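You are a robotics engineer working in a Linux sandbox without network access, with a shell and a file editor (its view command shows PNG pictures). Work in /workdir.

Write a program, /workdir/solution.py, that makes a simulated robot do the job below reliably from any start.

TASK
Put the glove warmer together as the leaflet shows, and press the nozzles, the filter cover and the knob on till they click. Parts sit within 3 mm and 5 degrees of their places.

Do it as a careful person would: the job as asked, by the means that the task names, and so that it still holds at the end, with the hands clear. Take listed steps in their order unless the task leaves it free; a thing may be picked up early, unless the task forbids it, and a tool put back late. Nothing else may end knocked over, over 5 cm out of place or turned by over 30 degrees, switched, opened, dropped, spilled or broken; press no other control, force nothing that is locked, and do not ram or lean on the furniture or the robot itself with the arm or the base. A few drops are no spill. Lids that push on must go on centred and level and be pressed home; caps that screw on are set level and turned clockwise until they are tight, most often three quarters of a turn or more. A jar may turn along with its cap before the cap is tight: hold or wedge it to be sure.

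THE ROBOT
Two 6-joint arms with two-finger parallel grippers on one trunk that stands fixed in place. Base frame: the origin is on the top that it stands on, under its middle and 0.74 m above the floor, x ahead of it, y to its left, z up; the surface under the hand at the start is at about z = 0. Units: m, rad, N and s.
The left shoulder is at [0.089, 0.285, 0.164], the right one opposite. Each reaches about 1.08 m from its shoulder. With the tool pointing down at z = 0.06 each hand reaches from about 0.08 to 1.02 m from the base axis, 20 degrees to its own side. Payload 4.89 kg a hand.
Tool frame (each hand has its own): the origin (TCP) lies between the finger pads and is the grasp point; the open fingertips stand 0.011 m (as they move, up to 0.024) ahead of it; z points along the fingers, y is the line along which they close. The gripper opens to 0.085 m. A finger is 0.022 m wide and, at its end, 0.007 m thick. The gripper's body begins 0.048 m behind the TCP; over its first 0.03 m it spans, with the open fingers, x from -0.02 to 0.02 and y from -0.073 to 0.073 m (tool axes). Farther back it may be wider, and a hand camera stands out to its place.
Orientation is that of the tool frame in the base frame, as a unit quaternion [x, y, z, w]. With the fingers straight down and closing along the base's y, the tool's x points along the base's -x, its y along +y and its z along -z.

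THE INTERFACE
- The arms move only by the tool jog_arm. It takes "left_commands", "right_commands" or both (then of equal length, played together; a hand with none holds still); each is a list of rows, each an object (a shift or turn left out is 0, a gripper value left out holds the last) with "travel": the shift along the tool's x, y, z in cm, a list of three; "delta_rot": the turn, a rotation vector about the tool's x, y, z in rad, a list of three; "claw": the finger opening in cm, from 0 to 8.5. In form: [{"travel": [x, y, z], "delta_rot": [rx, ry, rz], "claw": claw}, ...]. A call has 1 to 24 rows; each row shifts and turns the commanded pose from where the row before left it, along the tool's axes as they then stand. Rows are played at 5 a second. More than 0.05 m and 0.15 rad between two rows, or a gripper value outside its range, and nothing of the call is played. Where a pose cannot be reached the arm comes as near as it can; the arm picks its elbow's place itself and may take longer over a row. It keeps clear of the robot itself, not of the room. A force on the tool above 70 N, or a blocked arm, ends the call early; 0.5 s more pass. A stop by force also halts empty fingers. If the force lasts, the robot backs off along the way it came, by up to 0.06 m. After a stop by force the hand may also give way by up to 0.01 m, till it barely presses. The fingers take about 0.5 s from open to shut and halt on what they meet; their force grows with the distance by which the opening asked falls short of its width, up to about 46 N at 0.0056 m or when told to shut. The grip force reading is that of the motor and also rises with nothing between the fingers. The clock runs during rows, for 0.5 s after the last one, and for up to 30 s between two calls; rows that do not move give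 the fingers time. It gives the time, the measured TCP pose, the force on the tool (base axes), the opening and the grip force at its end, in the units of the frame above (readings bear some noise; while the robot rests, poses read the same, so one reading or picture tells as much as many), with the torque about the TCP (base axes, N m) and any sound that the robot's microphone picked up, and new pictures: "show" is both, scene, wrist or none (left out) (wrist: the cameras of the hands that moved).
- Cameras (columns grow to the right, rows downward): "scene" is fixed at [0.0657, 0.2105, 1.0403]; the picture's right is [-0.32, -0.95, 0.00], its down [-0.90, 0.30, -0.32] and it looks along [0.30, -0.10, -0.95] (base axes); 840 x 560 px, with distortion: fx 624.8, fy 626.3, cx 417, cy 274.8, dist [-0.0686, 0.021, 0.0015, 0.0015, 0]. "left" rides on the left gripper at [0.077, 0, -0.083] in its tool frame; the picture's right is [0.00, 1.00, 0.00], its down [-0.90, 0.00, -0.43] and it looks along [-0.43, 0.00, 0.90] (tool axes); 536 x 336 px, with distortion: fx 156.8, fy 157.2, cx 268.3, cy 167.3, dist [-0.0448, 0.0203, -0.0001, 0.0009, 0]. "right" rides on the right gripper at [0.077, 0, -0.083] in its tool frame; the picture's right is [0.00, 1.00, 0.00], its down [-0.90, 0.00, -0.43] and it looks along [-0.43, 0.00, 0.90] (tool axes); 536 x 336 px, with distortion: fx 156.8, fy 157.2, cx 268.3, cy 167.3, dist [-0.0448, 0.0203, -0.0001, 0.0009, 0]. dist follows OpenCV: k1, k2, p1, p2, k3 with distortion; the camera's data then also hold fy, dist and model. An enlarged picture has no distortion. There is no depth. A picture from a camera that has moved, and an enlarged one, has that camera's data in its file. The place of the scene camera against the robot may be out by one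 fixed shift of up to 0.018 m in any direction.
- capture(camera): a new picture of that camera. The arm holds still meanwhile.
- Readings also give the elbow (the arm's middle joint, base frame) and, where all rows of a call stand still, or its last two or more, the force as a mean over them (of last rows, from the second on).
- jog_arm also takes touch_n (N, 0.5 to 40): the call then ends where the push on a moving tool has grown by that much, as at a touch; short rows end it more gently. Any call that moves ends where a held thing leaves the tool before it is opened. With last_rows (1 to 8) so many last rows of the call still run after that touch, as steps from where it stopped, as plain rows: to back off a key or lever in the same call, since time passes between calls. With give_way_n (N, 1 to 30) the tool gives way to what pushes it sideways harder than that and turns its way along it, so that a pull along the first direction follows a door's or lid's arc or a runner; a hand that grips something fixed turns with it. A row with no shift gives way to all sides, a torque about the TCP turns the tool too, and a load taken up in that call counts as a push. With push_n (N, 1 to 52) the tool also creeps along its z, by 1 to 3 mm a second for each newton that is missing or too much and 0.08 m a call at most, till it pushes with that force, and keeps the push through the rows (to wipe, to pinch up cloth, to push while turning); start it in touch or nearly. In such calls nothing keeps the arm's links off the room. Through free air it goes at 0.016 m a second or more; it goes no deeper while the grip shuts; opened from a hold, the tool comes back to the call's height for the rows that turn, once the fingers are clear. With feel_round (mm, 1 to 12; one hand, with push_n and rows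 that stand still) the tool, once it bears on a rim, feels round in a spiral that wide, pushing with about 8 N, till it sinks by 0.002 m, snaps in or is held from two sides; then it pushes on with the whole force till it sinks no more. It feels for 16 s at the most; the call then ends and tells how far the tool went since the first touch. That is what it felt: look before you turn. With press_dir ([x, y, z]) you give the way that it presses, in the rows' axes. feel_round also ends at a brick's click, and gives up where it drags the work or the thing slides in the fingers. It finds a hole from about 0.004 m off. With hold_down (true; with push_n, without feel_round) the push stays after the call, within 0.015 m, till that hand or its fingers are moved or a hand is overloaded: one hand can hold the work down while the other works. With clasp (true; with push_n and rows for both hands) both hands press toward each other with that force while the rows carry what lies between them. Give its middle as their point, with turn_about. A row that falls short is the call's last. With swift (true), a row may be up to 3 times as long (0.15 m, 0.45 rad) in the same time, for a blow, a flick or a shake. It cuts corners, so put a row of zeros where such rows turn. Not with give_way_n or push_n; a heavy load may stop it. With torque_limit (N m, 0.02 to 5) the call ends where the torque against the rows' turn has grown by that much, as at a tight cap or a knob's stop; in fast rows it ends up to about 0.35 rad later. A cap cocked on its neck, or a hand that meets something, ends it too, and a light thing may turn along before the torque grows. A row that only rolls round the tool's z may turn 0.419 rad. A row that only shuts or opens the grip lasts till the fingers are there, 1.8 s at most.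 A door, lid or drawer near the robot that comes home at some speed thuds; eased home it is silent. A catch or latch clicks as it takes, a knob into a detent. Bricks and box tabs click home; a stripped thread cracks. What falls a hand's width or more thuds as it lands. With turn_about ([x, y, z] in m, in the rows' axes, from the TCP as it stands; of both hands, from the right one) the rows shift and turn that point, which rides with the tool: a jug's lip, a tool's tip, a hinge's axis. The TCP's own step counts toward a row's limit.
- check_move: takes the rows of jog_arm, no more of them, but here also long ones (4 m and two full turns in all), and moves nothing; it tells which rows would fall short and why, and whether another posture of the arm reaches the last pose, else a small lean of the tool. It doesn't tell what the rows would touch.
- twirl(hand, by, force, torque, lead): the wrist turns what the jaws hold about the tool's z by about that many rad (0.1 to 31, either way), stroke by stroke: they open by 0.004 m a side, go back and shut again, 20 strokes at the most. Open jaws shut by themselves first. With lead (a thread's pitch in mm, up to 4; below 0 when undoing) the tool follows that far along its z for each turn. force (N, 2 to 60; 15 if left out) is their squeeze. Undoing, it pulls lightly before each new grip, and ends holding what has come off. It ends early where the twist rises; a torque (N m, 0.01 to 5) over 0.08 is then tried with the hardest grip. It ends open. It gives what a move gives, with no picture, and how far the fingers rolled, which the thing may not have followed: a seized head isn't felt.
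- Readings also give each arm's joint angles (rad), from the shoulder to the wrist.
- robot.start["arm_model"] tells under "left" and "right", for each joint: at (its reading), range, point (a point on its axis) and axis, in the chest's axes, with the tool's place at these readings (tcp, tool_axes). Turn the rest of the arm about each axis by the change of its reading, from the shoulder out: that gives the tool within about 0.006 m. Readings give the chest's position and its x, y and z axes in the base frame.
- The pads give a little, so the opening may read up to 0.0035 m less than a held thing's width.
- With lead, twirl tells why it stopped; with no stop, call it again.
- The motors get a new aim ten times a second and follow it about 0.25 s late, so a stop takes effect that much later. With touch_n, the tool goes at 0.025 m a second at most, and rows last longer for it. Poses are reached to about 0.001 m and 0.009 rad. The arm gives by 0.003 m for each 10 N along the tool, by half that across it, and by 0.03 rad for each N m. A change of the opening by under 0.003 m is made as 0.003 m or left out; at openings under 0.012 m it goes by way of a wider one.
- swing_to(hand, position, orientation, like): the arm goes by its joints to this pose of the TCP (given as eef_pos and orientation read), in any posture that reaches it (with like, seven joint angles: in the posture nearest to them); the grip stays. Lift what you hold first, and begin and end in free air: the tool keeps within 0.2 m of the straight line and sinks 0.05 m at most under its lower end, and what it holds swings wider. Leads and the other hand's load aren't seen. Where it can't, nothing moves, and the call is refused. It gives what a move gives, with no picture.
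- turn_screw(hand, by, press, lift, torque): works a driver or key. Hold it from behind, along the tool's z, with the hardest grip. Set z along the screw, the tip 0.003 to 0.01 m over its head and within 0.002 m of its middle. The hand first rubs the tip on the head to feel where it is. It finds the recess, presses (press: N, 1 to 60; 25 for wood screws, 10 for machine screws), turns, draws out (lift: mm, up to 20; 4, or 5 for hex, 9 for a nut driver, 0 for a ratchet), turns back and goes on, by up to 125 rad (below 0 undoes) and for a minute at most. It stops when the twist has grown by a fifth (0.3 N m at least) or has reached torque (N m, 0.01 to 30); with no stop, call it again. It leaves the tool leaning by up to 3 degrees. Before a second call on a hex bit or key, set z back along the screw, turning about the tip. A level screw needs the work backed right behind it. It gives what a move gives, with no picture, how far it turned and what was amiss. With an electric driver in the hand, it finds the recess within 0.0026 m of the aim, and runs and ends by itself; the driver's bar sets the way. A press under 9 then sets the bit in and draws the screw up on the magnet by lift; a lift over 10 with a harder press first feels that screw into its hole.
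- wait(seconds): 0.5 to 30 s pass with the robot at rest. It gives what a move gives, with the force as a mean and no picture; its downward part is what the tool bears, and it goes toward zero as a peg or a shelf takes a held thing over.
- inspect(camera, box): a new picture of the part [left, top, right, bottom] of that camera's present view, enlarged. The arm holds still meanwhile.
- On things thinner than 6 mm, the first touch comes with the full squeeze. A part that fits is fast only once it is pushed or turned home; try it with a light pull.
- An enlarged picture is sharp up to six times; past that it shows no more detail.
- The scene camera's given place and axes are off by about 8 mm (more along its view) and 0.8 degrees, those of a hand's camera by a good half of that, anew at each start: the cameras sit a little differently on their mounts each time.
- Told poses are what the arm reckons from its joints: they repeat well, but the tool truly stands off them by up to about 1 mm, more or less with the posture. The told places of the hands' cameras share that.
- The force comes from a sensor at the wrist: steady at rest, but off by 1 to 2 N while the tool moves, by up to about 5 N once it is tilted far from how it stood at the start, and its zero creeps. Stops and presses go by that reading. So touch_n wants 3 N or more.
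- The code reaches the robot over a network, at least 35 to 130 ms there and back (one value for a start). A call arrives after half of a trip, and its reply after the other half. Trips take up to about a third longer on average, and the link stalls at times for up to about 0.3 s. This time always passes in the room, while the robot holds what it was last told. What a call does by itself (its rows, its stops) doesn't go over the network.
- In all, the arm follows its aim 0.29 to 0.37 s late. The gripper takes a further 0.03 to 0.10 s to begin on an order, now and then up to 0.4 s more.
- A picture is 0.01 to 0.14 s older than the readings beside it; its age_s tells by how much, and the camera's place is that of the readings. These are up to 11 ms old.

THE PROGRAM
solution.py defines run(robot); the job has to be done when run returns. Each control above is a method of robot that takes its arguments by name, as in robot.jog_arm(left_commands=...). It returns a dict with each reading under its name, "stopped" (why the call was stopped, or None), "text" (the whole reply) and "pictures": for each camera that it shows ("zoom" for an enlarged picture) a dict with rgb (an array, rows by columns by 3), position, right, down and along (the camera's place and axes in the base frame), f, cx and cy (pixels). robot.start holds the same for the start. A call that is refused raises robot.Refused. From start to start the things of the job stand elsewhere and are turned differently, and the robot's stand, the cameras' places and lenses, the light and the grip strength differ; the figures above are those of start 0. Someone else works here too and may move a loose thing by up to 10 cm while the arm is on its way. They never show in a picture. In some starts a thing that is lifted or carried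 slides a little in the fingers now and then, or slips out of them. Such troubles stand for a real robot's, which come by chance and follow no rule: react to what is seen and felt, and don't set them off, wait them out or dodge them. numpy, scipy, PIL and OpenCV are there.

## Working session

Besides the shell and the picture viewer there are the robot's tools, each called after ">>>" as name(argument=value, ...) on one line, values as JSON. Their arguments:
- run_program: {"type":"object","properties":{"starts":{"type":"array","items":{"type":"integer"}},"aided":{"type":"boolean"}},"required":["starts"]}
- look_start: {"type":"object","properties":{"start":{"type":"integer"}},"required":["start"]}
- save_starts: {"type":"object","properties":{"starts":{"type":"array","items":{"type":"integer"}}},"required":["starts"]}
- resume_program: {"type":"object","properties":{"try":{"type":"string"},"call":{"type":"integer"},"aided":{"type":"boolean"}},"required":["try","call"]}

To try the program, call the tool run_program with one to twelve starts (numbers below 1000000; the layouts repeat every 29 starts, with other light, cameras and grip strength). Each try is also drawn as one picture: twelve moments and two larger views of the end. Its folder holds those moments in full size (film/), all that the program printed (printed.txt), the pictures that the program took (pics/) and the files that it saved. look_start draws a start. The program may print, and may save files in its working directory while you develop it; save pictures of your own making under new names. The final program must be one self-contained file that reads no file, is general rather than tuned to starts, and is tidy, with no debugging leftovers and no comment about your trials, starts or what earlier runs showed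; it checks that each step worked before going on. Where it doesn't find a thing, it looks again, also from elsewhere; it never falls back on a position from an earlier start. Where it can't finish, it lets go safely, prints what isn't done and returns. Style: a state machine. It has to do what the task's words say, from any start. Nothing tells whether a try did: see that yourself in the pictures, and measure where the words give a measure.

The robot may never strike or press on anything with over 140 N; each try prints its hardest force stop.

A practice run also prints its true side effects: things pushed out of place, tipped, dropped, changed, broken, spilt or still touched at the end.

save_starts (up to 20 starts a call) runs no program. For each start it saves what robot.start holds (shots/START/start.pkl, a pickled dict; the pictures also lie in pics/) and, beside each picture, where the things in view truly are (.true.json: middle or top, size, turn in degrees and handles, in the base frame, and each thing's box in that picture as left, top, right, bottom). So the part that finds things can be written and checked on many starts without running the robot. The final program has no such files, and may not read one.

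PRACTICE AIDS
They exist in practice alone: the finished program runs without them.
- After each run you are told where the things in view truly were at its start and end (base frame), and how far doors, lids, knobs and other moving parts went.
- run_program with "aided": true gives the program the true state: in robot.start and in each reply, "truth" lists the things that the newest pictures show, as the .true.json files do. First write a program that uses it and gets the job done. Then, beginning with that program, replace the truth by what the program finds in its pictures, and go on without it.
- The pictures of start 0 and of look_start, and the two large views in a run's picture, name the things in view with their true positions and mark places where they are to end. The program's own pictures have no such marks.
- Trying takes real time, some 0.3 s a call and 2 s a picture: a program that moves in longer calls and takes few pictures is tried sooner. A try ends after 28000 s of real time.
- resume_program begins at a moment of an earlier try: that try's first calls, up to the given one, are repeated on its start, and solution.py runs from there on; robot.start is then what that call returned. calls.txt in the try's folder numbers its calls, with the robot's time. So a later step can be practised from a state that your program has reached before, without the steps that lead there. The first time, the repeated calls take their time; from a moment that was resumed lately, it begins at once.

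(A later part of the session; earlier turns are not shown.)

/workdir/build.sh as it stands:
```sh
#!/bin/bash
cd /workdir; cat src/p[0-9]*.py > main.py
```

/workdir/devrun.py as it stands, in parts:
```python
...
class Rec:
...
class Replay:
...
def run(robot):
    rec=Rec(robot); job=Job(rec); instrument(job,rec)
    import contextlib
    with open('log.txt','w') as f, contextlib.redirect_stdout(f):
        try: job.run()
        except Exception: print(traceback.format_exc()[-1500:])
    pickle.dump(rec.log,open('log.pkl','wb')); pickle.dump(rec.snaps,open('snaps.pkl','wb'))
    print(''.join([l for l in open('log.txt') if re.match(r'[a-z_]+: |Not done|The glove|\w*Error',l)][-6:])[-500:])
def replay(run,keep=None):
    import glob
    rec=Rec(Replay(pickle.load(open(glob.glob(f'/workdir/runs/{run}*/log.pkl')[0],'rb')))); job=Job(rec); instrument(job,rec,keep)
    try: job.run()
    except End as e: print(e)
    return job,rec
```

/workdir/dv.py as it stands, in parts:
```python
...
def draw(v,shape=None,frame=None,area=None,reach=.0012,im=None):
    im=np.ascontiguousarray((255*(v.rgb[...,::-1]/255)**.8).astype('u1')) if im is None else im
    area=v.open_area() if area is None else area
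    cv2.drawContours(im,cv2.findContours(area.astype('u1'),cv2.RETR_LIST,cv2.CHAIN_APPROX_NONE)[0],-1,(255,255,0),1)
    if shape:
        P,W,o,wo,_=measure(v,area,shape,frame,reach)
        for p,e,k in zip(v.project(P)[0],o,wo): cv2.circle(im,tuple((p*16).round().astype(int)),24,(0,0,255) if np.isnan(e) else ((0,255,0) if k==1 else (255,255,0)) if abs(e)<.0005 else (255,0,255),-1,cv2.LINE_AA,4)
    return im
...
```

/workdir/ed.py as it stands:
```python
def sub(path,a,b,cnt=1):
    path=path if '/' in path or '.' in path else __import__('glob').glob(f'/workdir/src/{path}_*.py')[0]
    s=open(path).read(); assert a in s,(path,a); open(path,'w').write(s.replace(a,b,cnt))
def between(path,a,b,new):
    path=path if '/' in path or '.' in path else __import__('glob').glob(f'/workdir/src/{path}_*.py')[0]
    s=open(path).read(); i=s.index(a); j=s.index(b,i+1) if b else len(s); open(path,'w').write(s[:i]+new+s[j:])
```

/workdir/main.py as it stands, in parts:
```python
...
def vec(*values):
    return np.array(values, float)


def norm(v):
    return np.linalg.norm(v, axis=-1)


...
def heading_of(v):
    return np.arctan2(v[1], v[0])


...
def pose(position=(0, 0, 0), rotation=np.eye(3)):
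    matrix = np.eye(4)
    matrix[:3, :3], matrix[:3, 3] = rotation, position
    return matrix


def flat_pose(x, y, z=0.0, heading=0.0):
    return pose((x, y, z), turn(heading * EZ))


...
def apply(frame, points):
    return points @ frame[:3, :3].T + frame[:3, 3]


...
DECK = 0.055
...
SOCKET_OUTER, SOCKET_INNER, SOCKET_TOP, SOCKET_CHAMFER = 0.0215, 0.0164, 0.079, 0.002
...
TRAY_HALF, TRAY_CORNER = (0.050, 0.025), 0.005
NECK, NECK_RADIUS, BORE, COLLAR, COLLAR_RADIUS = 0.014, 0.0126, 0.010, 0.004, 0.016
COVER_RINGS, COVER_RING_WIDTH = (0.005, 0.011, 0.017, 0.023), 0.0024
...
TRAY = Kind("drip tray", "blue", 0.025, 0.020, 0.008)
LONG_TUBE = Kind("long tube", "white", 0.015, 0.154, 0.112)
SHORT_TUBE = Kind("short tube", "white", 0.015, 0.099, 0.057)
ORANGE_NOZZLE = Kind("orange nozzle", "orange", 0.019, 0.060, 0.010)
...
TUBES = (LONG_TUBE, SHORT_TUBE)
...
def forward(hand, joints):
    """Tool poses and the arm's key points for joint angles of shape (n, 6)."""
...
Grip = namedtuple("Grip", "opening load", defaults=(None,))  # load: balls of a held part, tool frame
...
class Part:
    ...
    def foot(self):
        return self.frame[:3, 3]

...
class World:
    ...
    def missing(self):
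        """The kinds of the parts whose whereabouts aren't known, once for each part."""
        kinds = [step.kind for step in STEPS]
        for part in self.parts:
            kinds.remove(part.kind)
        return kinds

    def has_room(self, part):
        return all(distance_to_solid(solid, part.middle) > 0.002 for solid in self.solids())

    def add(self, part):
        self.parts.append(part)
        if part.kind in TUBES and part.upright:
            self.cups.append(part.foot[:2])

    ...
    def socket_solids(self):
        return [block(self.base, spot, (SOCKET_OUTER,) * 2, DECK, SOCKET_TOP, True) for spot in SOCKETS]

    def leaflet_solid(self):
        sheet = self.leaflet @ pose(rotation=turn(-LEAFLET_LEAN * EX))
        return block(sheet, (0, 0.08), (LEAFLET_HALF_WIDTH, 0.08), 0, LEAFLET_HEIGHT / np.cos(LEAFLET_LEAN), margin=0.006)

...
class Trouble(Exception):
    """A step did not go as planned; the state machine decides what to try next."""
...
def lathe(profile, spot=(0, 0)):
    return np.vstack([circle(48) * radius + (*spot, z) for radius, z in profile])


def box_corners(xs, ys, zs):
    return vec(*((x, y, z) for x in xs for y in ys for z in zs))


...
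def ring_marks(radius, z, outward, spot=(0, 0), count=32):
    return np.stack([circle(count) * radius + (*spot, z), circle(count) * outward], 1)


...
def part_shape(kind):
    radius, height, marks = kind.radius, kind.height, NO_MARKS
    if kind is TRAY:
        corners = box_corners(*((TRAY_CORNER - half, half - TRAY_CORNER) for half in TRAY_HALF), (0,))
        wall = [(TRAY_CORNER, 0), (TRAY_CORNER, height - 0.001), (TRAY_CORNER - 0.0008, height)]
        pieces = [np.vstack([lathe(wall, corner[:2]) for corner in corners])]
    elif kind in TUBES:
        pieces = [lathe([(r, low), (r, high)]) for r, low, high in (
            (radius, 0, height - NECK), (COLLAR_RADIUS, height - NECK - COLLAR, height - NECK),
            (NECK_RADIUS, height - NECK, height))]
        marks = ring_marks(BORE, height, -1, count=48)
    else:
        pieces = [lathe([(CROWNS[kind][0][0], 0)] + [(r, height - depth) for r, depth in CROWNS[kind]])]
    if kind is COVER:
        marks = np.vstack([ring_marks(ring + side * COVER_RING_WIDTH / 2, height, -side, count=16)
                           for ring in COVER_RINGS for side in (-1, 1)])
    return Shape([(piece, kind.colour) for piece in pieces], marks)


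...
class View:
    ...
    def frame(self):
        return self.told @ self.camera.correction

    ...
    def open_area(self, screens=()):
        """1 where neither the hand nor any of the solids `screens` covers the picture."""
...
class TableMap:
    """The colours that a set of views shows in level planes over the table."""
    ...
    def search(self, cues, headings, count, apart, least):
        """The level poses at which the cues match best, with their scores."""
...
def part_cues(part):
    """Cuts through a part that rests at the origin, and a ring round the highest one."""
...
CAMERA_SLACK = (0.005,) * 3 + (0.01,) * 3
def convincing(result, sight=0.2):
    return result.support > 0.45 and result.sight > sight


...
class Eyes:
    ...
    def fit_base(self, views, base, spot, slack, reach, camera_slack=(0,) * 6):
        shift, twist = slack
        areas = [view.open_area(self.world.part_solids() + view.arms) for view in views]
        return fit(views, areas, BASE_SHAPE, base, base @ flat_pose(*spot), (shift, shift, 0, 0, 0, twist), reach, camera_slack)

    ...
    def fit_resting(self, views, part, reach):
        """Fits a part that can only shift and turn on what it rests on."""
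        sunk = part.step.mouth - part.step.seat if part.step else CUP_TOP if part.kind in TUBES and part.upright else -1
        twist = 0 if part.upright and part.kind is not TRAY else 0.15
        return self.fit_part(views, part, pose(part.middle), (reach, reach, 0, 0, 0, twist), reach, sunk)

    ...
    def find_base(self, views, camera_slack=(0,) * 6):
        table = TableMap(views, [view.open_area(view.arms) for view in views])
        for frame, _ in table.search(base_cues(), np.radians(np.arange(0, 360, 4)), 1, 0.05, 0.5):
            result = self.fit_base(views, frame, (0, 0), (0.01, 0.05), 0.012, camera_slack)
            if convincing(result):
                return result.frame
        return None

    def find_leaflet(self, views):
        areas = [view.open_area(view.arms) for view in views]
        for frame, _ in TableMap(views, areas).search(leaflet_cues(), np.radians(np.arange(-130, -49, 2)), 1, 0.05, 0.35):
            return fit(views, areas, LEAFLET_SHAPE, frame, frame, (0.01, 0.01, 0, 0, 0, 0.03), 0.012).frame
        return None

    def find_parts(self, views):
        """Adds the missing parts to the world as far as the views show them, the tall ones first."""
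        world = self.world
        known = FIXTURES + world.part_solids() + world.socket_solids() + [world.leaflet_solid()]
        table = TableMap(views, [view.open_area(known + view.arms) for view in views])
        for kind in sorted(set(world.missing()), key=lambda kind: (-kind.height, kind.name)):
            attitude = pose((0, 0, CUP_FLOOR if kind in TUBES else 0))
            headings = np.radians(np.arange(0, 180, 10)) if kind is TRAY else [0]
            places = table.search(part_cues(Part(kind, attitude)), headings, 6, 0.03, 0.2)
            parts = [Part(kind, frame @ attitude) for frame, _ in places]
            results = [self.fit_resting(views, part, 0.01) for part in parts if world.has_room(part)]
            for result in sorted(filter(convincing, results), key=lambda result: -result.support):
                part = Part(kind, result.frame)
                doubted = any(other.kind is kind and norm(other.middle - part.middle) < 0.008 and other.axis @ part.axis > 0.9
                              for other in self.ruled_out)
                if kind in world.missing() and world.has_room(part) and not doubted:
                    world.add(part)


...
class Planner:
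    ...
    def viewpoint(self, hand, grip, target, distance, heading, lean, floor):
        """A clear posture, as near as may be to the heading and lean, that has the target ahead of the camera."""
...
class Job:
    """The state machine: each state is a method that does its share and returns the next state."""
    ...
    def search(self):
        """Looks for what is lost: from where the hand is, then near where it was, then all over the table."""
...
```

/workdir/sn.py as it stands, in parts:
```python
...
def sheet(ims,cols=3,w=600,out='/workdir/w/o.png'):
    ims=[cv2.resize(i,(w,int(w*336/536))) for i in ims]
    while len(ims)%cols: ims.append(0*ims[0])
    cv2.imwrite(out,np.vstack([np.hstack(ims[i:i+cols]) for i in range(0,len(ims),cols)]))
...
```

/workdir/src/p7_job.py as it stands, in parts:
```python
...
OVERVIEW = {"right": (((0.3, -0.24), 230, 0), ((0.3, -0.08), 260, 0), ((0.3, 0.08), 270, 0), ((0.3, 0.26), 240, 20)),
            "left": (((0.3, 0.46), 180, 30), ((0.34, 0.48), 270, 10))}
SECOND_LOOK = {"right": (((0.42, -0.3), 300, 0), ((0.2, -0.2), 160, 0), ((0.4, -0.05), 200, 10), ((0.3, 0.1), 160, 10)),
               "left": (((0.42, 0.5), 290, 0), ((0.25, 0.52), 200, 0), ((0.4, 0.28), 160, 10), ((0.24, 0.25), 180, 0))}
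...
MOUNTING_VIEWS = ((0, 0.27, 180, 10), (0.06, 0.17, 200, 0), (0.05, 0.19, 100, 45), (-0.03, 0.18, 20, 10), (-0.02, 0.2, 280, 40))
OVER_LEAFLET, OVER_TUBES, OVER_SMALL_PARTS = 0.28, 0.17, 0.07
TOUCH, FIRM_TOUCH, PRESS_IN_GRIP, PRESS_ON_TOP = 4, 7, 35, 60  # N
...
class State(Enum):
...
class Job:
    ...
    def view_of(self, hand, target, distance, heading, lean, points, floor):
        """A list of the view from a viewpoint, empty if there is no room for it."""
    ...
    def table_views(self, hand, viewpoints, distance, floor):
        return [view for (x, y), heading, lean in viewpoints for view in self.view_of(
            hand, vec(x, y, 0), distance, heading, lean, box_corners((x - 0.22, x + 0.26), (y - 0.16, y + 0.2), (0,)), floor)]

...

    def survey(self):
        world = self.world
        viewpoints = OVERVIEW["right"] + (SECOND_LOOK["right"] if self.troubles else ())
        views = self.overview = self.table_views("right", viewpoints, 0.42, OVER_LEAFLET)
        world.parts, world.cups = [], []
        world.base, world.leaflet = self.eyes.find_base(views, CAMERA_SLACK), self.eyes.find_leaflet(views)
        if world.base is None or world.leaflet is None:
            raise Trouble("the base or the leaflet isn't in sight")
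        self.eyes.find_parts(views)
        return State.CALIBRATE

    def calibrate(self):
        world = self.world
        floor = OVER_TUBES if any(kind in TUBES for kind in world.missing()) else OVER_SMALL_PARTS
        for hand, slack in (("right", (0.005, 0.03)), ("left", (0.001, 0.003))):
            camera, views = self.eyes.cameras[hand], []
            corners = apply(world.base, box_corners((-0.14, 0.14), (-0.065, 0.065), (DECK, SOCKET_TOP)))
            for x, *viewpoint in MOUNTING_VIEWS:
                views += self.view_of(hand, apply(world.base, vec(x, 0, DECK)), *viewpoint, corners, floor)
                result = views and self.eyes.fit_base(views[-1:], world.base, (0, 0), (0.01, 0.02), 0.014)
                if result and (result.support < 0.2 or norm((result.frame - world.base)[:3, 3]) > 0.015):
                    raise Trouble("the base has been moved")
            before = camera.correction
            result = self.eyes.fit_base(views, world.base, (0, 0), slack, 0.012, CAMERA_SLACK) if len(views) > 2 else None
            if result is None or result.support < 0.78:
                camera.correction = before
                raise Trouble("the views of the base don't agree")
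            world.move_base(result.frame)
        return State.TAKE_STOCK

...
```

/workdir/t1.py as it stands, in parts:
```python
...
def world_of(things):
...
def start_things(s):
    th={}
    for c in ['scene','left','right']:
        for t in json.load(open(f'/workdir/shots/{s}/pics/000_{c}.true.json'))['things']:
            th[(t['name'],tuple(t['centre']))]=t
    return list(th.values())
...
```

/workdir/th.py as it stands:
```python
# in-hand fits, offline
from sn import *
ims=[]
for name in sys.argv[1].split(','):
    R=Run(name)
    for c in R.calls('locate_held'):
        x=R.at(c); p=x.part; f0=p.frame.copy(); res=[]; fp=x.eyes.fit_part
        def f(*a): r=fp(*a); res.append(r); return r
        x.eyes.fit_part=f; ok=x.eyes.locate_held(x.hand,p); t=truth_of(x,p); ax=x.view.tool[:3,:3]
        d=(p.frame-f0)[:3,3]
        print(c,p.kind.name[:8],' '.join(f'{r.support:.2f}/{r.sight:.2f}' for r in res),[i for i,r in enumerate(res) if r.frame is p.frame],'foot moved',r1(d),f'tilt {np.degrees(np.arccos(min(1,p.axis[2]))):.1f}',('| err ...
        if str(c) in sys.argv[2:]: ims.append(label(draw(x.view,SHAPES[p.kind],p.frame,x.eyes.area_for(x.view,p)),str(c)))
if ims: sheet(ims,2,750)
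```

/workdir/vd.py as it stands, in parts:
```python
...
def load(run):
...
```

View /workdir/w/o.png

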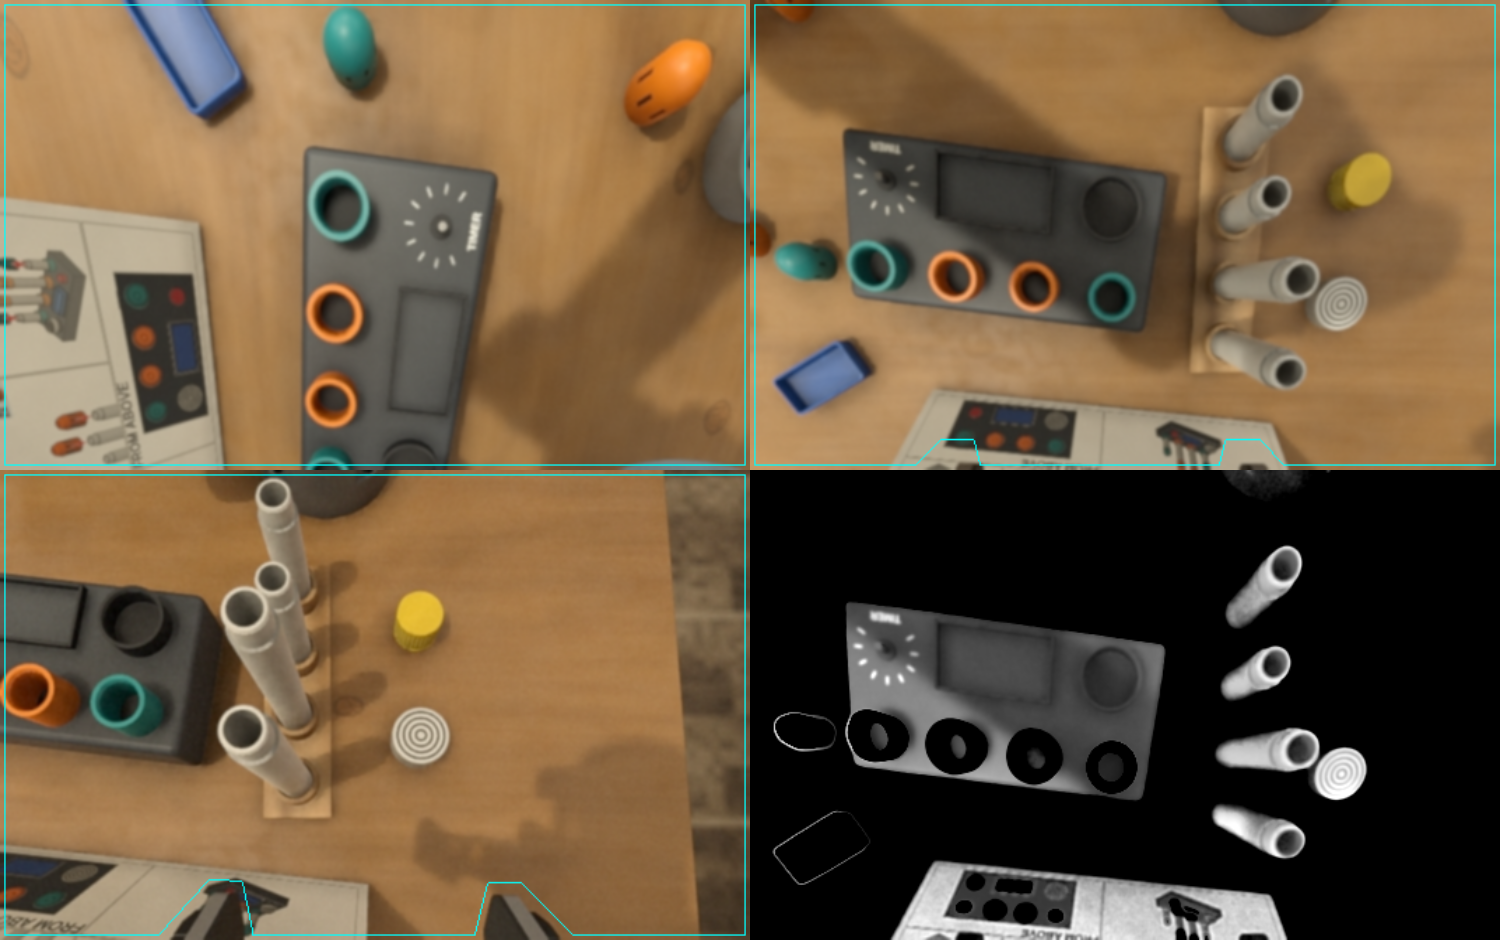

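```bash
cd /workdir && python - <<'EOF'
from ed import *
sub('p1','NECK, NECK_RADIUS, BORE, COLLAR, COLLAR_RADIUS = 0.014, 0.0126, 0.010, 0.004, 0.016','NECK, NECK_RADIUS, BORE = 0.014, 0.0126, 0.0102')
sub('p1','"white", 0.015, 0.154','"white", 0.0159, 0.154')
sub('p1','"white", 0.015, 0.099','"white", 0.0159, 0.099')
between('p4','        pieces = [lathe([(r, low), (r, high)]) for','        marks = ring_marks(BORE','''        pieces = [lathe([(radius - 0.001, 0), (radius, 0.001), (radius, height - NECK)]),
                  lathe([(NECK_RADIUS, height - NECK), (NECK_RADIUS, height)])]
''')
EOF
./build.sh; python th.py 019_start17,019_start0 | grep tu; python - <<'EOF'
from devrun import *
job,rec=replay('019_start17')
for p in job.world.parts: print(p.kind.name,p.foot.round(3))
print(job.world.missing())
EOF
```

```text
235 long tub 0.82/0.79 [0] foot moved 0.2 -0.7 -0.0 tilt 0.2 | err 0.2 -0.2 0.1 tilt 0
247 long tub 0.82/0.78 [0] foot moved 1.9 -0.6 -0.2 tilt 0.8 | err -1.6 0.6 0.7 tilt 0
273 long tub 0.88/0.79 [0] foot moved -0.6 -0.5 0.0 tilt 0.4 | err -0.2 0.2 0.3 tilt 0
298 short tu 0.82/0.78 [0] foot moved -0.2 -1.0 0.1 tilt 0.3 | err -0.2 0.0 -0.4 tilt 0
326 short tu 0.66/0.77 0.61/0.74 0.65/0.74 0.58/0.74 [0] foot moved -0.4 -0.3 0.0 tilt 0.5 | err -0.4 -0.0 -0.5 tilt 0
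338 short tu 0.70/0.71 [0] foot moved -0.5 -0.5 0.1 tilt 0.6 | err -2.5 0.1 5.8 tilt 1
350 short tu 0.73/0.71 [0] foot moved -0.2 -0.2 -0.0 tilt 0.4 | err -2.2 -1.2 7.4 tilt 2
365 short tu 0.71/0.68 [0] foot moved -1.4 -0.4 0.1 tilt 1.6 | err -3.2 -0.6 8.5 tilt 4
376 short tu 0.54/0.70 0.67/0.70 0.78/0.76 0.52/0.79 [2] foot moved -0.8 0.6 -8.3 tilt 2.9 | err -1.1 -0.1 0.3 tilt 3
400 short tu 0.83/0.80 [0] foot moved -0.4 -0.2 -0.0 tilt 0.2 | err -1.3 -0.2 0.2 tilt 0
211 long tub 0.75/0.79 [0] foot moved -1.0 0.8 -0.2 tilt 0.5 | err -0.8 0.5 2.2 tilt 0
236 long tub 0.80/0.83 [0] foot moved 0.6 1.0 0.0 tilt 0.2 | err 1.0 -0.0 -0.1 tilt 0
261 short tu 0.77/0.78 [0] foot moved 1.1 1.1 -0.0 tilt 0.1 | err 1.3 0.4 0.3 tilt 0
287 short tu 0.83/0.79 [0] foot moved -0.8 0.3 0.0 tilt 0.2 | err -0.0 0.6 0.0 tilt 0
wake [1-3] t=8.6 cpu 0.0 
    #15 base(4) sup 0.84 sight 1.00 moved -2.5 -7.8 yaw -96.62 | err -1.5 0.2 yaw -97.0 cam -0.9 -5.4 -0.6 0.0 -0.1 -0.3
    #15 long tube sup 0.46 sight 1.00 moved 5.4 -7.6 0.0 tilt 0.0 | err 15.4 37.4 0.0 tilt 0
    #15 long tube sup 0.40 sight 0.21 moved -19.4 -8.3 0.0 tilt 0.0 | err 264.6 -404.3 0.0 tilt 0
    #15 short tube sup 0.36 sight 0.91 moved 3.0 -4.1 0.0 tilt 0.0 | err 87.0 77.9 -0.5 tilt 0
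    #15 drip tray sup 0.48 sight 1.00 moved 2.2 0.4 0.0 tilt 0.0 | err -1.8 0.4 0.0 tilt 0
survey [4-15] t=24.4 cpu 5.2 
    #18 base(1) sup 0.96 sight 1.00 moved -0.0 0.7 yaw -96.65 | err -1.5 0.8 yaw -97.0
    #18 base(1) sup 0.96 sight 1.00 moved -0.0 0.7 yaw -96.65 | err -1.5 0.8 yaw -97.0
    #18 base(1) sup 0.96 sight 1.00 moved -0.0 0.7 yaw -96.65 | err -1.5 0.8 yaw -97.0
    #18 base(1) sup 0.96 sight 1.00 moved -0.0 0.7 yaw -96.65 | err -1.5 0.8 yaw -97.0
    #18 base(1) sup 0.96 sight 1.00 moved -0.0 0.7 yaw -96.65 | err -1.5 0.8 yaw -97.0
calibrate: the views of the base don't agree
recover [19-21] t=42.4 cpu 0.1 
    #45 base(8) sup 0.91 sight 1.00 moved 1.6 0.1 yaw -96.65 | err -1.4 0.1 yaw -97.0 cam -2.2 -4.2 -0.4 0.2 0.0 -0.2
    #45 long tube sup 0.36 sight 1.00 moved 5.8 -8.1 0.0 tilt 0.0 | err 15.8 36.9 0.0 tilt 0
    #45 long tube sup 0.45 sight 1.00 moved -3.1 20.4 0.0 tilt 0.0 | err -1.1 -10.6 0.0 tilt 0
    #45 short tube sup 0.36 sight 0.92 moved 3.7 0.0 0.0 tilt 0.0 | err 87.7 78.0 -0.5 tilt 0
    #45 drip tray sup 0.48 sight 1.00 moved 1.3 0.9 0.0 tilt 0.0 | err -2.7 0.9 0.0 tilt 0
survey [22-45] t=78.5 cpu 7.5 
    #48 base(1) sup 0.97 sight 1.00 moved 0.1 0.5 yaw -96.72 | err -1.3 0.5 yaw -97.0
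    #51 base(1) sup 0.94 sight 0.93 moved 0.3 0.2 yaw -96.77 | err -1.1 0.2 yaw -97.0
    #54 base(1) sup 0.97 sight 0.79 moved 1.0 0.2 yaw -96.72 | err -0.4 0.2 yaw -97.0
    #58 base(1) sup 0.90 sight 0.82 moved 0.5 -0.3 yaw -96.71 | err -0.9 -0.2 yaw -97.0
    #61 base(1) sup 0.90 sight 0.71 moved -0.2 0.5 yaw -96.80 | err -1.6 0.5 yaw -97.0
    #61 base(5) sup 0.94 sight 1.00 moved 0.4 -0.0 yaw -96.55 | err -1.0 0.0 yaw -97.0 cam -2.9 -3.9 -1.1 0.2 0.2 -0.3
    #66 base(1) sup 0.35 sight 1.00 moved 2.8 6.6 yaw -97.04 | err 1.9 6.6 yaw -97.0
    #69 base(1) sup 0.35 sight 0.92 moved 0.8 2.5 yaw -96.28 | err -0.2 2.6 yaw -97.0
    #72 base(1) sup 0.46 sight 0.78 moved 7.0 -1.7 yaw -97.21 | err 6.0 -1.7 yaw -97.0
    #75 base(1) sup 0.31 sight 0.84 moved 2.3 -7.4 yaw -97.37 | err 1.4 -7.4 yaw -97.0
    #79 base(1) sup 0.51 sight 0.64 moved -3.5 2.3 yaw -97.66 | err -4.5 2.3 yaw -97.0
    #79 base(5) sup 0.94 sight 1.00 moved 0.4 -0.5 yaw -96.44 | err -0.6 -0.5 yaw -97.0 cam -2.9 -4.5 9.3 0.1 -0.2 -0.5
calibrate [46-79] t=151.9 cpu 3.5 
    #83 short tube sup 0.38 sight 1.00 moved 3.5 -0.4 0.0 tilt 0.0 | err 107.5 109.6 -0.5 tilt 0
    #83 drip tray sup 0.56 sight 1.00 moved 1.6 1.5 0.0 tilt 0.0 | err -2.4 1.5 0.0 tilt 0
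take_stock [80-83] t=159.0 cpu 3.7 
plan [84-83] t=159.0 cpu 0.6 == air filter left cost 1.5 lean -20 pick -20 at [0.262 0.518 0.   ] 
    #87 base(1) sup 0.00 sight 0.00 moved 0.0 0.0 yaw -96.44 | err -0.6 -0.5 yaw -97.0
    #87 short tube sup 0.79 sight 0.23 moved 1.4 -0.5 0.0 tilt 0.0 | err -0.7 -0.7 -0.5 tilt 0
    #89 air filter sup 0.92 sight 1.00 moved 0.3 -0.6 0.0 tilt 0.0 | err -1.6 -0.6 0.0 tilt 0
grasp [90-93] t=181.6 cpu 0.0 gap 0.0456
    #97 base(1) sup 0.98 sight 0.33 moved 0.1 -0.0 yaw -96.45 | err -0.5 -0.5 yaw -97.0
    #99 air filter sup 1.00 sight 0.75 moved -0.7 0.8 -0.1 tilt 1.0 | err -1.5 0.3 -0.6 tilt 0
    #104 base(1) sup 0.99 sight 0.37 moved -0.2 0.4 yaw -96.60 | err -0.7 -0.1 yaw -97.0
insert [100-104] t=196.4 cpu 0.1 off -0.1 -0.2 -0.0 rot 0.3 0.2 0.1 F [ 0.7 -0.4  0.3] -> RELEASE
    #108 air filter sup 0.95 sight 1.00 moved -0.2 -1.1 0.0 tilt 0.0 | err -0.8 -0.8 0.0 tilt 0
plan [109-108] t=200.6 cpu 0.7 == filter cover left cost 1.5 lean 0 pick -40 at [0.381 0.52  0.   ] 
    #112 base(1) sup 0.00 sight 0.00 moved 0.0 0.0 yaw -96.45 | err -0.5 -0.5 yaw -97.0
    #112 long tube sup 0.84 sight 0.29 moved 1.3 -0.1 0.0 tilt 0.0 | err -0.4 -0.4 0.0 tilt 0
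    #114 filter cover sup 0.97 sight 1.00 moved 0.4 -0.9 0.0 tilt 0.0 | err -1.4 -0.3 0.0 tilt 0
grasp [115-118] t=219.7 cpu 0.0 gap 0.0552
    #122 base(1) sup 0.94 sight 0.42 moved -0.2 0.2 yaw -96.43 | err -0.7 -0.3 yaw -97.0
    #124 filter cover sup 0.95 sight 0.88 moved -0.6 0.7 -0.0 tilt 0.5 | err -0.5 -0.1 -0.0 tilt 0
    #131 base(1) sup 0.97 sight 0.40 moved -0.3 -0.3 yaw -96.53 | err -1.0 -0.6 yaw -97.0
insert [125-131] t=237.3 cpu 0.1 off 0.1 0.4 1.2 rot 0.0 0.1 0.0 F [ 0.4 -0.5  1.1] -> PRESS
   >> 136 243.6 None snap
    peak [-1.3, -0.7, 24.3] at -0.5 0.0 -1.4 end -0.5 0.0 -1.4 6 True
press [132-137] t=245.4 cpu 0.0 off -0.4 0.4 -0.1 rot 0.4 -0.2 0.0 F [ 3.7 -1.9 -0.1] -> RELEASE
    #141 filter cover sup 1.00 sight 1.00 moved -0.4 0.4 0.0 tilt 0.0 | err -1.2 -0.1 0.0 tilt 0
plan [142-141] t=249.8 cpu 1.7 == timer knob right cost 1.6 lean 0 pick -130 at [ 0.406 -0.182  0.   ] 
    #147 base(1) sup 0.00 sight 0.00 moved 0.0 0.0 yaw -96.43 | err -0.7 -0.3 yaw -97.0
    #149 timer knob sup 0.93 sight 1.00 moved 0.0 -0.5 0.0 tilt 0.0 | err -1.7 0.1 0.0 tilt 0
grasp [150-153] t=274.4 cpu 0.0 gap 0.0316
    #157 base(1) sup 0.99 sight 0.46 moved -1.1 0.7 yaw -96.59 | err -1.5 0.2 yaw -97.0
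    #159 timer knob sup 0.87 sight 0.68 moved 0.0 0.9 -0.1 tilt 0.4 | err -1.2 -0.2 0.3 tilt 0
replay ends at 163
long tube [0.426 0.396 0.006]
long tube [0.36  0.395 0.006]
short tube [0.228 0.392 0.006]
short tube [0.294 0.394 0.006]
orange nozzle [ 0.106 -0.038  0.   ]
orange nozzle [ 0.318 -0.13   0.   ]
teal nozzle [ 0.136 -0.134  0.   ]
teal nozzle [ 0.342 -0.06   0.   ]
air filter [0.298 0.262 0.055]
drip tray [ 0.47  -0.075  0.   ]
filter cover [0.297 0.264 0.069]
timer knob [0.276 0.082 0.097]
[]
```

```bash
cd /workdir && python - <<'EOF'
from devrun import *
import io,contextlib,glob
log=pickle.load(open('runs/019_start17/log.pkl','rb'))[:19]
rec=Rec(Replay(log)); job=Job(rec)
try: job.run()
except End: pass
w=job.world
for p in w.parts: print(p.kind.name,p.foot.round(3))
print([k.name for k in w.missing()], w.leaflet[:3,3])
EOF
```

```text
calibrate: the views of the base don't agree
long tube [0.36  0.396 0.006]
long tube [0.425 0.395 0.006]
short tube [0.294 0.394 0.006]
orange nozzle [ 0.107 -0.038  0.   ]
orange nozzle [ 0.318 -0.13   0.   ]
teal nozzle [ 0.137 -0.133  0.   ]
teal nozzle [ 0.342 -0.06   0.   ]
air filter [0.263 0.518 0.   ]
drip tray [ 0.47  -0.076  0.   ]
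filter cover [0.381 0.519 0.   ]
timer knob [ 0.405 -0.182  0.   ]
['short tube'] [0.50742583 0.25913139 0.        ]
```

```bash
cd /workdir && python - <<'EOF'
from sn import *
import io,contextlib,glob
log=pickle.load(open('runs/019_start17/log.pkl','rb'))[:19]
rec=Rec(Replay(log)); job=Job(rec)
try: job.run()
except End: pass
w=job.world; views=job.overview; e=job.eyes; keep=w.parts; w.parts=[]; cups=w.cups; w.cups=[]
known = FIXTURES + w.socket_solids() + [w.leaflet_solid()]
table = TableMap(views, [view.open_area(known + view.arms) for view in views])
w.parts=keep[:2]; w.cups=cups[:2]
for f,s in table.search(part_cues(Part(SHORT_TUBE,pose((0,0,.006)))),[0],12,.03,.1):
    p=Part(SHORT_TUBE,f@pose((0,0,.006))); r=e.fit_resting(views,p,.01); print(f[:2,3].round(3),round(s,2),w.has_room(p),round(r.support,2),round(r.sight,2),r.frame[:2,3].round(3))
p=Part(SHORT_TUBE,pose((.229,.392,.006)))
sheet([draw(v,SHAPES[SHORT_TUBE],p.frame,a) for v,a in zip(views,table.areas)],2,700)
EOF
```

```text
calibrate: the views of the base don't agree
[0.38  0.476] 0.64 True 0.36 0.91 [0.383 0.472]
[0.424 0.388] 0.62 False 0.33 1.0 [0.43  0.405]
[0.36  0.408] 0.61 False 0.0 0.0 [0.36  0.408]
[0.296 0.392] 0.59 True 0.96 1.0 [0.294 0.394]
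[0.44  0.424] 0.58 True 0.0 0.0 [0.44  0.424]
[0.728 0.004] 0.55 True 0.0 0.28 [0.728 0.004]
[0.228 0.392] 0.53 True 0.95 1.0 [0.229 0.393]
[0.368 0.08 ] 0.48 False 0.24 0.93 [0.364 0.076]
[ 0.728 -0.028] 0.45 True 0.0 0.28 [ 0.728 -0.028]
[0.376 0.152] 0.42 False 0.18 0.98 [0.375 0.15 ]
[0.364 0.376] 0.39 False 0.3 1.0 [0.36  0.401]
[0.392 0.504] 0.39 True 0.0 1.0 [0.39  0.504]
```

View /workdir/w/o.png

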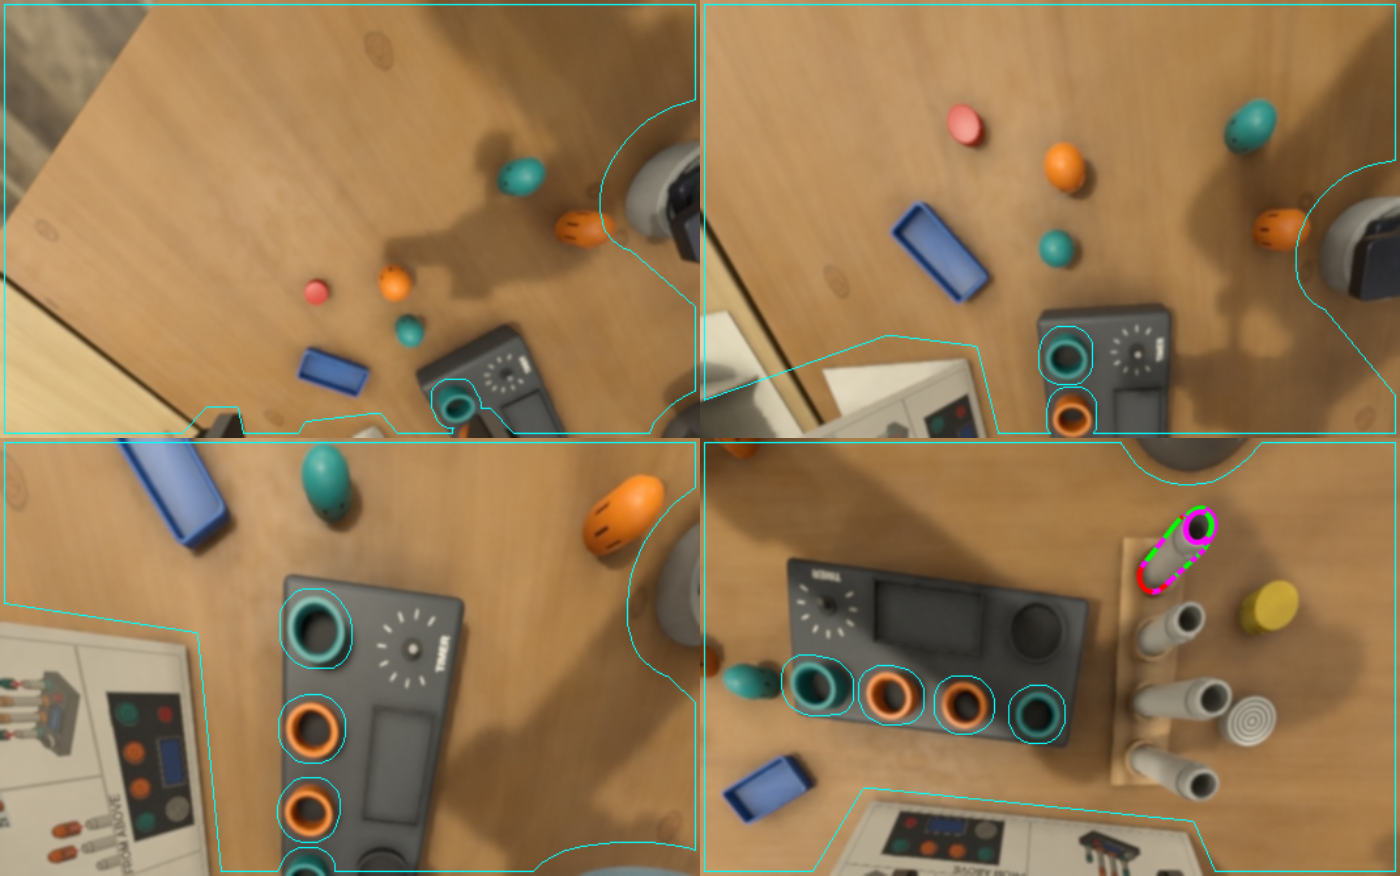

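```bash
cd /workdir && python - <<'EOF'
from ed import *
between('p5','            places = table.search(part_cues',None,'''            doubtful = []
            for frame, _ in table.search(part_cues(Part(kind, attitude)), headings, 16, 0.03, 0.2):
                if self.may_be(Part(kind, frame @ attitude)):
                    result = self.fit_resting(views, Part(kind, frame @ attitude), 0.01)
                    if result.support > 0.8 and convincing(result) and self.may_be(Part(kind, result.frame)):
                        world.add(Part(kind, result.frame))
                    elif convincing(result):
                        doubtful.append(result)
            for result in sorted(doubtful, key=lambda result: -result.support):
                if self.may_be(Part(kind, result.frame)):
                    world.add(Part(kind, result.frame))

    def may_be(self, part):
        """Whether such a part is missing and might be there."""
        return part.kind in self.world.missing() and self.world.has_room(part) and not any(
            other.kind is part.kind and norm(other.middle - part.middle) < 0.008 and other.axis @ part.axis > 0.9
            for other in self.ruled_out)
''')
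between('p7','    def survey(self):','            before = camera.correction','''    def survey(self):
        world, self.overview = self.world, []
        for viewpoints in (OVERVIEW["right"], SECOND_LOOK["right"]):
            self.overview += self.table_views("right", viewpoints, 0.42, OVER_LEAFLET)
            world.parts, world.cups = [], []
            world.base, world.leaflet = self.eyes.find_base(self.overview, CAMERA_SLACK), self.eyes.find_leaflet(self.overview)
            if world.base is not None and world.leaflet is not None:
                self.eyes.find_parts(self.overview)
                if not set(TUBES) & set(world.missing()):
                    break
        if world.base is None or world.leaflet is None:
            raise Trouble("the base or the leaflet isn't in sight")
        return State.CALIBRATE

    def calibrate(self):
        world = self.world
        floor = OVER_TUBES if set(TUBES) & set(world.missing()) else OVER_BASE
        for hand, slack in (("right", (0.005, 0.03)), ("left", (0.001, 0.003))):
            camera = self.eyes.cameras[hand]
            corners = apply(world.base, box_corners((-0.14, 0.14), (-0.065, 0.065), (DECK, SOCKET_TOP)))
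            views = [view for x, distance, heading, lean in MOUNTING_VIEWS for view in self.view_of(
                hand, apply(world.base, vec(x, 0, DECK)), distance + floor - OVER_BASE, heading, lean, corners, floor)]
''')
s=open('src/p7_job.py').read().replace('OVER_SMALL_PARTS','OVER_BASE').replace('0.28, 0.17, 0.07','0.28, 0.17, 0.08'); open('src/p7_job.py','w').write(s)
sub('p7','''            result = self.eyes.fit_base(views, world.base, (0, 0), slack, 0.012,''','''            result = self.eyes.fit_base(views, world.base, (0, 0), slack, 0.016,''')
EOF
./build.sh; python - <<'EOF'
from t1 import *
for s in (0,4,5,8,17,19,27):
    w=world_of(start_things(s)); w.leaflet=w.leaflet if w.leaflet is not None else flat_pose(.5,.25,0,-np.pi/2); P=Planner(w); out=''
    for floor in (OVER_BASE,OVER_TUBES):
      for hand in ('right','left'):
        for x,d,h,l in MOUNTING_VIEWS:
            g=P.viewpoint(hand,Grip(.085),apply(w.base,vec(x,0,DECK)),d+floor-OVER_BASE,h,l,floor)
            if g is None: out+=' none'; continue
            T=forward(hand,g)[0][0]; out+=f' {np.degrees(heading_of(T[:3,0]))%360:.0f}/{np.degrees(np.arcsin(T[2,0])):.0f}'
        out+=' |'
    print(s,out)
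EOF
```

```text
0  180/10 200/-0 100/30 30/10 250/20 | 180/10 200/-0 100/30 20/10 280/20 | 180/10 200/-0 100/20 30/10 280/-10 | 180/10 200/-0 100/20 20/10 280/20 |
4  180/10 200/-0 100/30 50/10 220/30 | 180/10 200/0 100/30 20/10 250/20 | 180/10 200/-0 100/20 50/10 220/20 | 180/10 200/0 100/20 20/10 260/20 |
5  180/10 200/-0 100/30 50/10 230/30 | 180/10 200/0 100/30 20/10 260/20 | 180/10 200/-0 100/20 40/10 230/20 | 180/10 200/0 100/20 20/10 260/20 |
8  180/10 200/-0 100/30 70/10 230/30 | 180/10 200/0 100/30 20/10 250/30 | 180/10 200/-0 100/20 70/10 220/20 | 180/10 200/0 100/20 20/10 250/20 |
17  180/10 200/-0 100/30 30/10 250/20 | 180/10 200/-0 100/30 20/10 280/20 | 180/10 200/0 100/20 30/10 280/-10 | 180/10 200/-0 100/20 20/10 280/20 |
19  180/10 200/-0 100/30 40/10 230/30 | 180/10 200/0 100/30 20/10 270/20 | 180/10 200/-0 100/20 30/10 230/20 | 180/10 200/0 100/20 20/10 270/20 |
27  180/10 200/-0 100/30 50/10 240/30 | 180/10 200/0 100/30 20/10 280/10 | 180/10 200/-0 100/20 40/10 220/20 | 180/10 200/0 100/20 20/10 270/10 |
```

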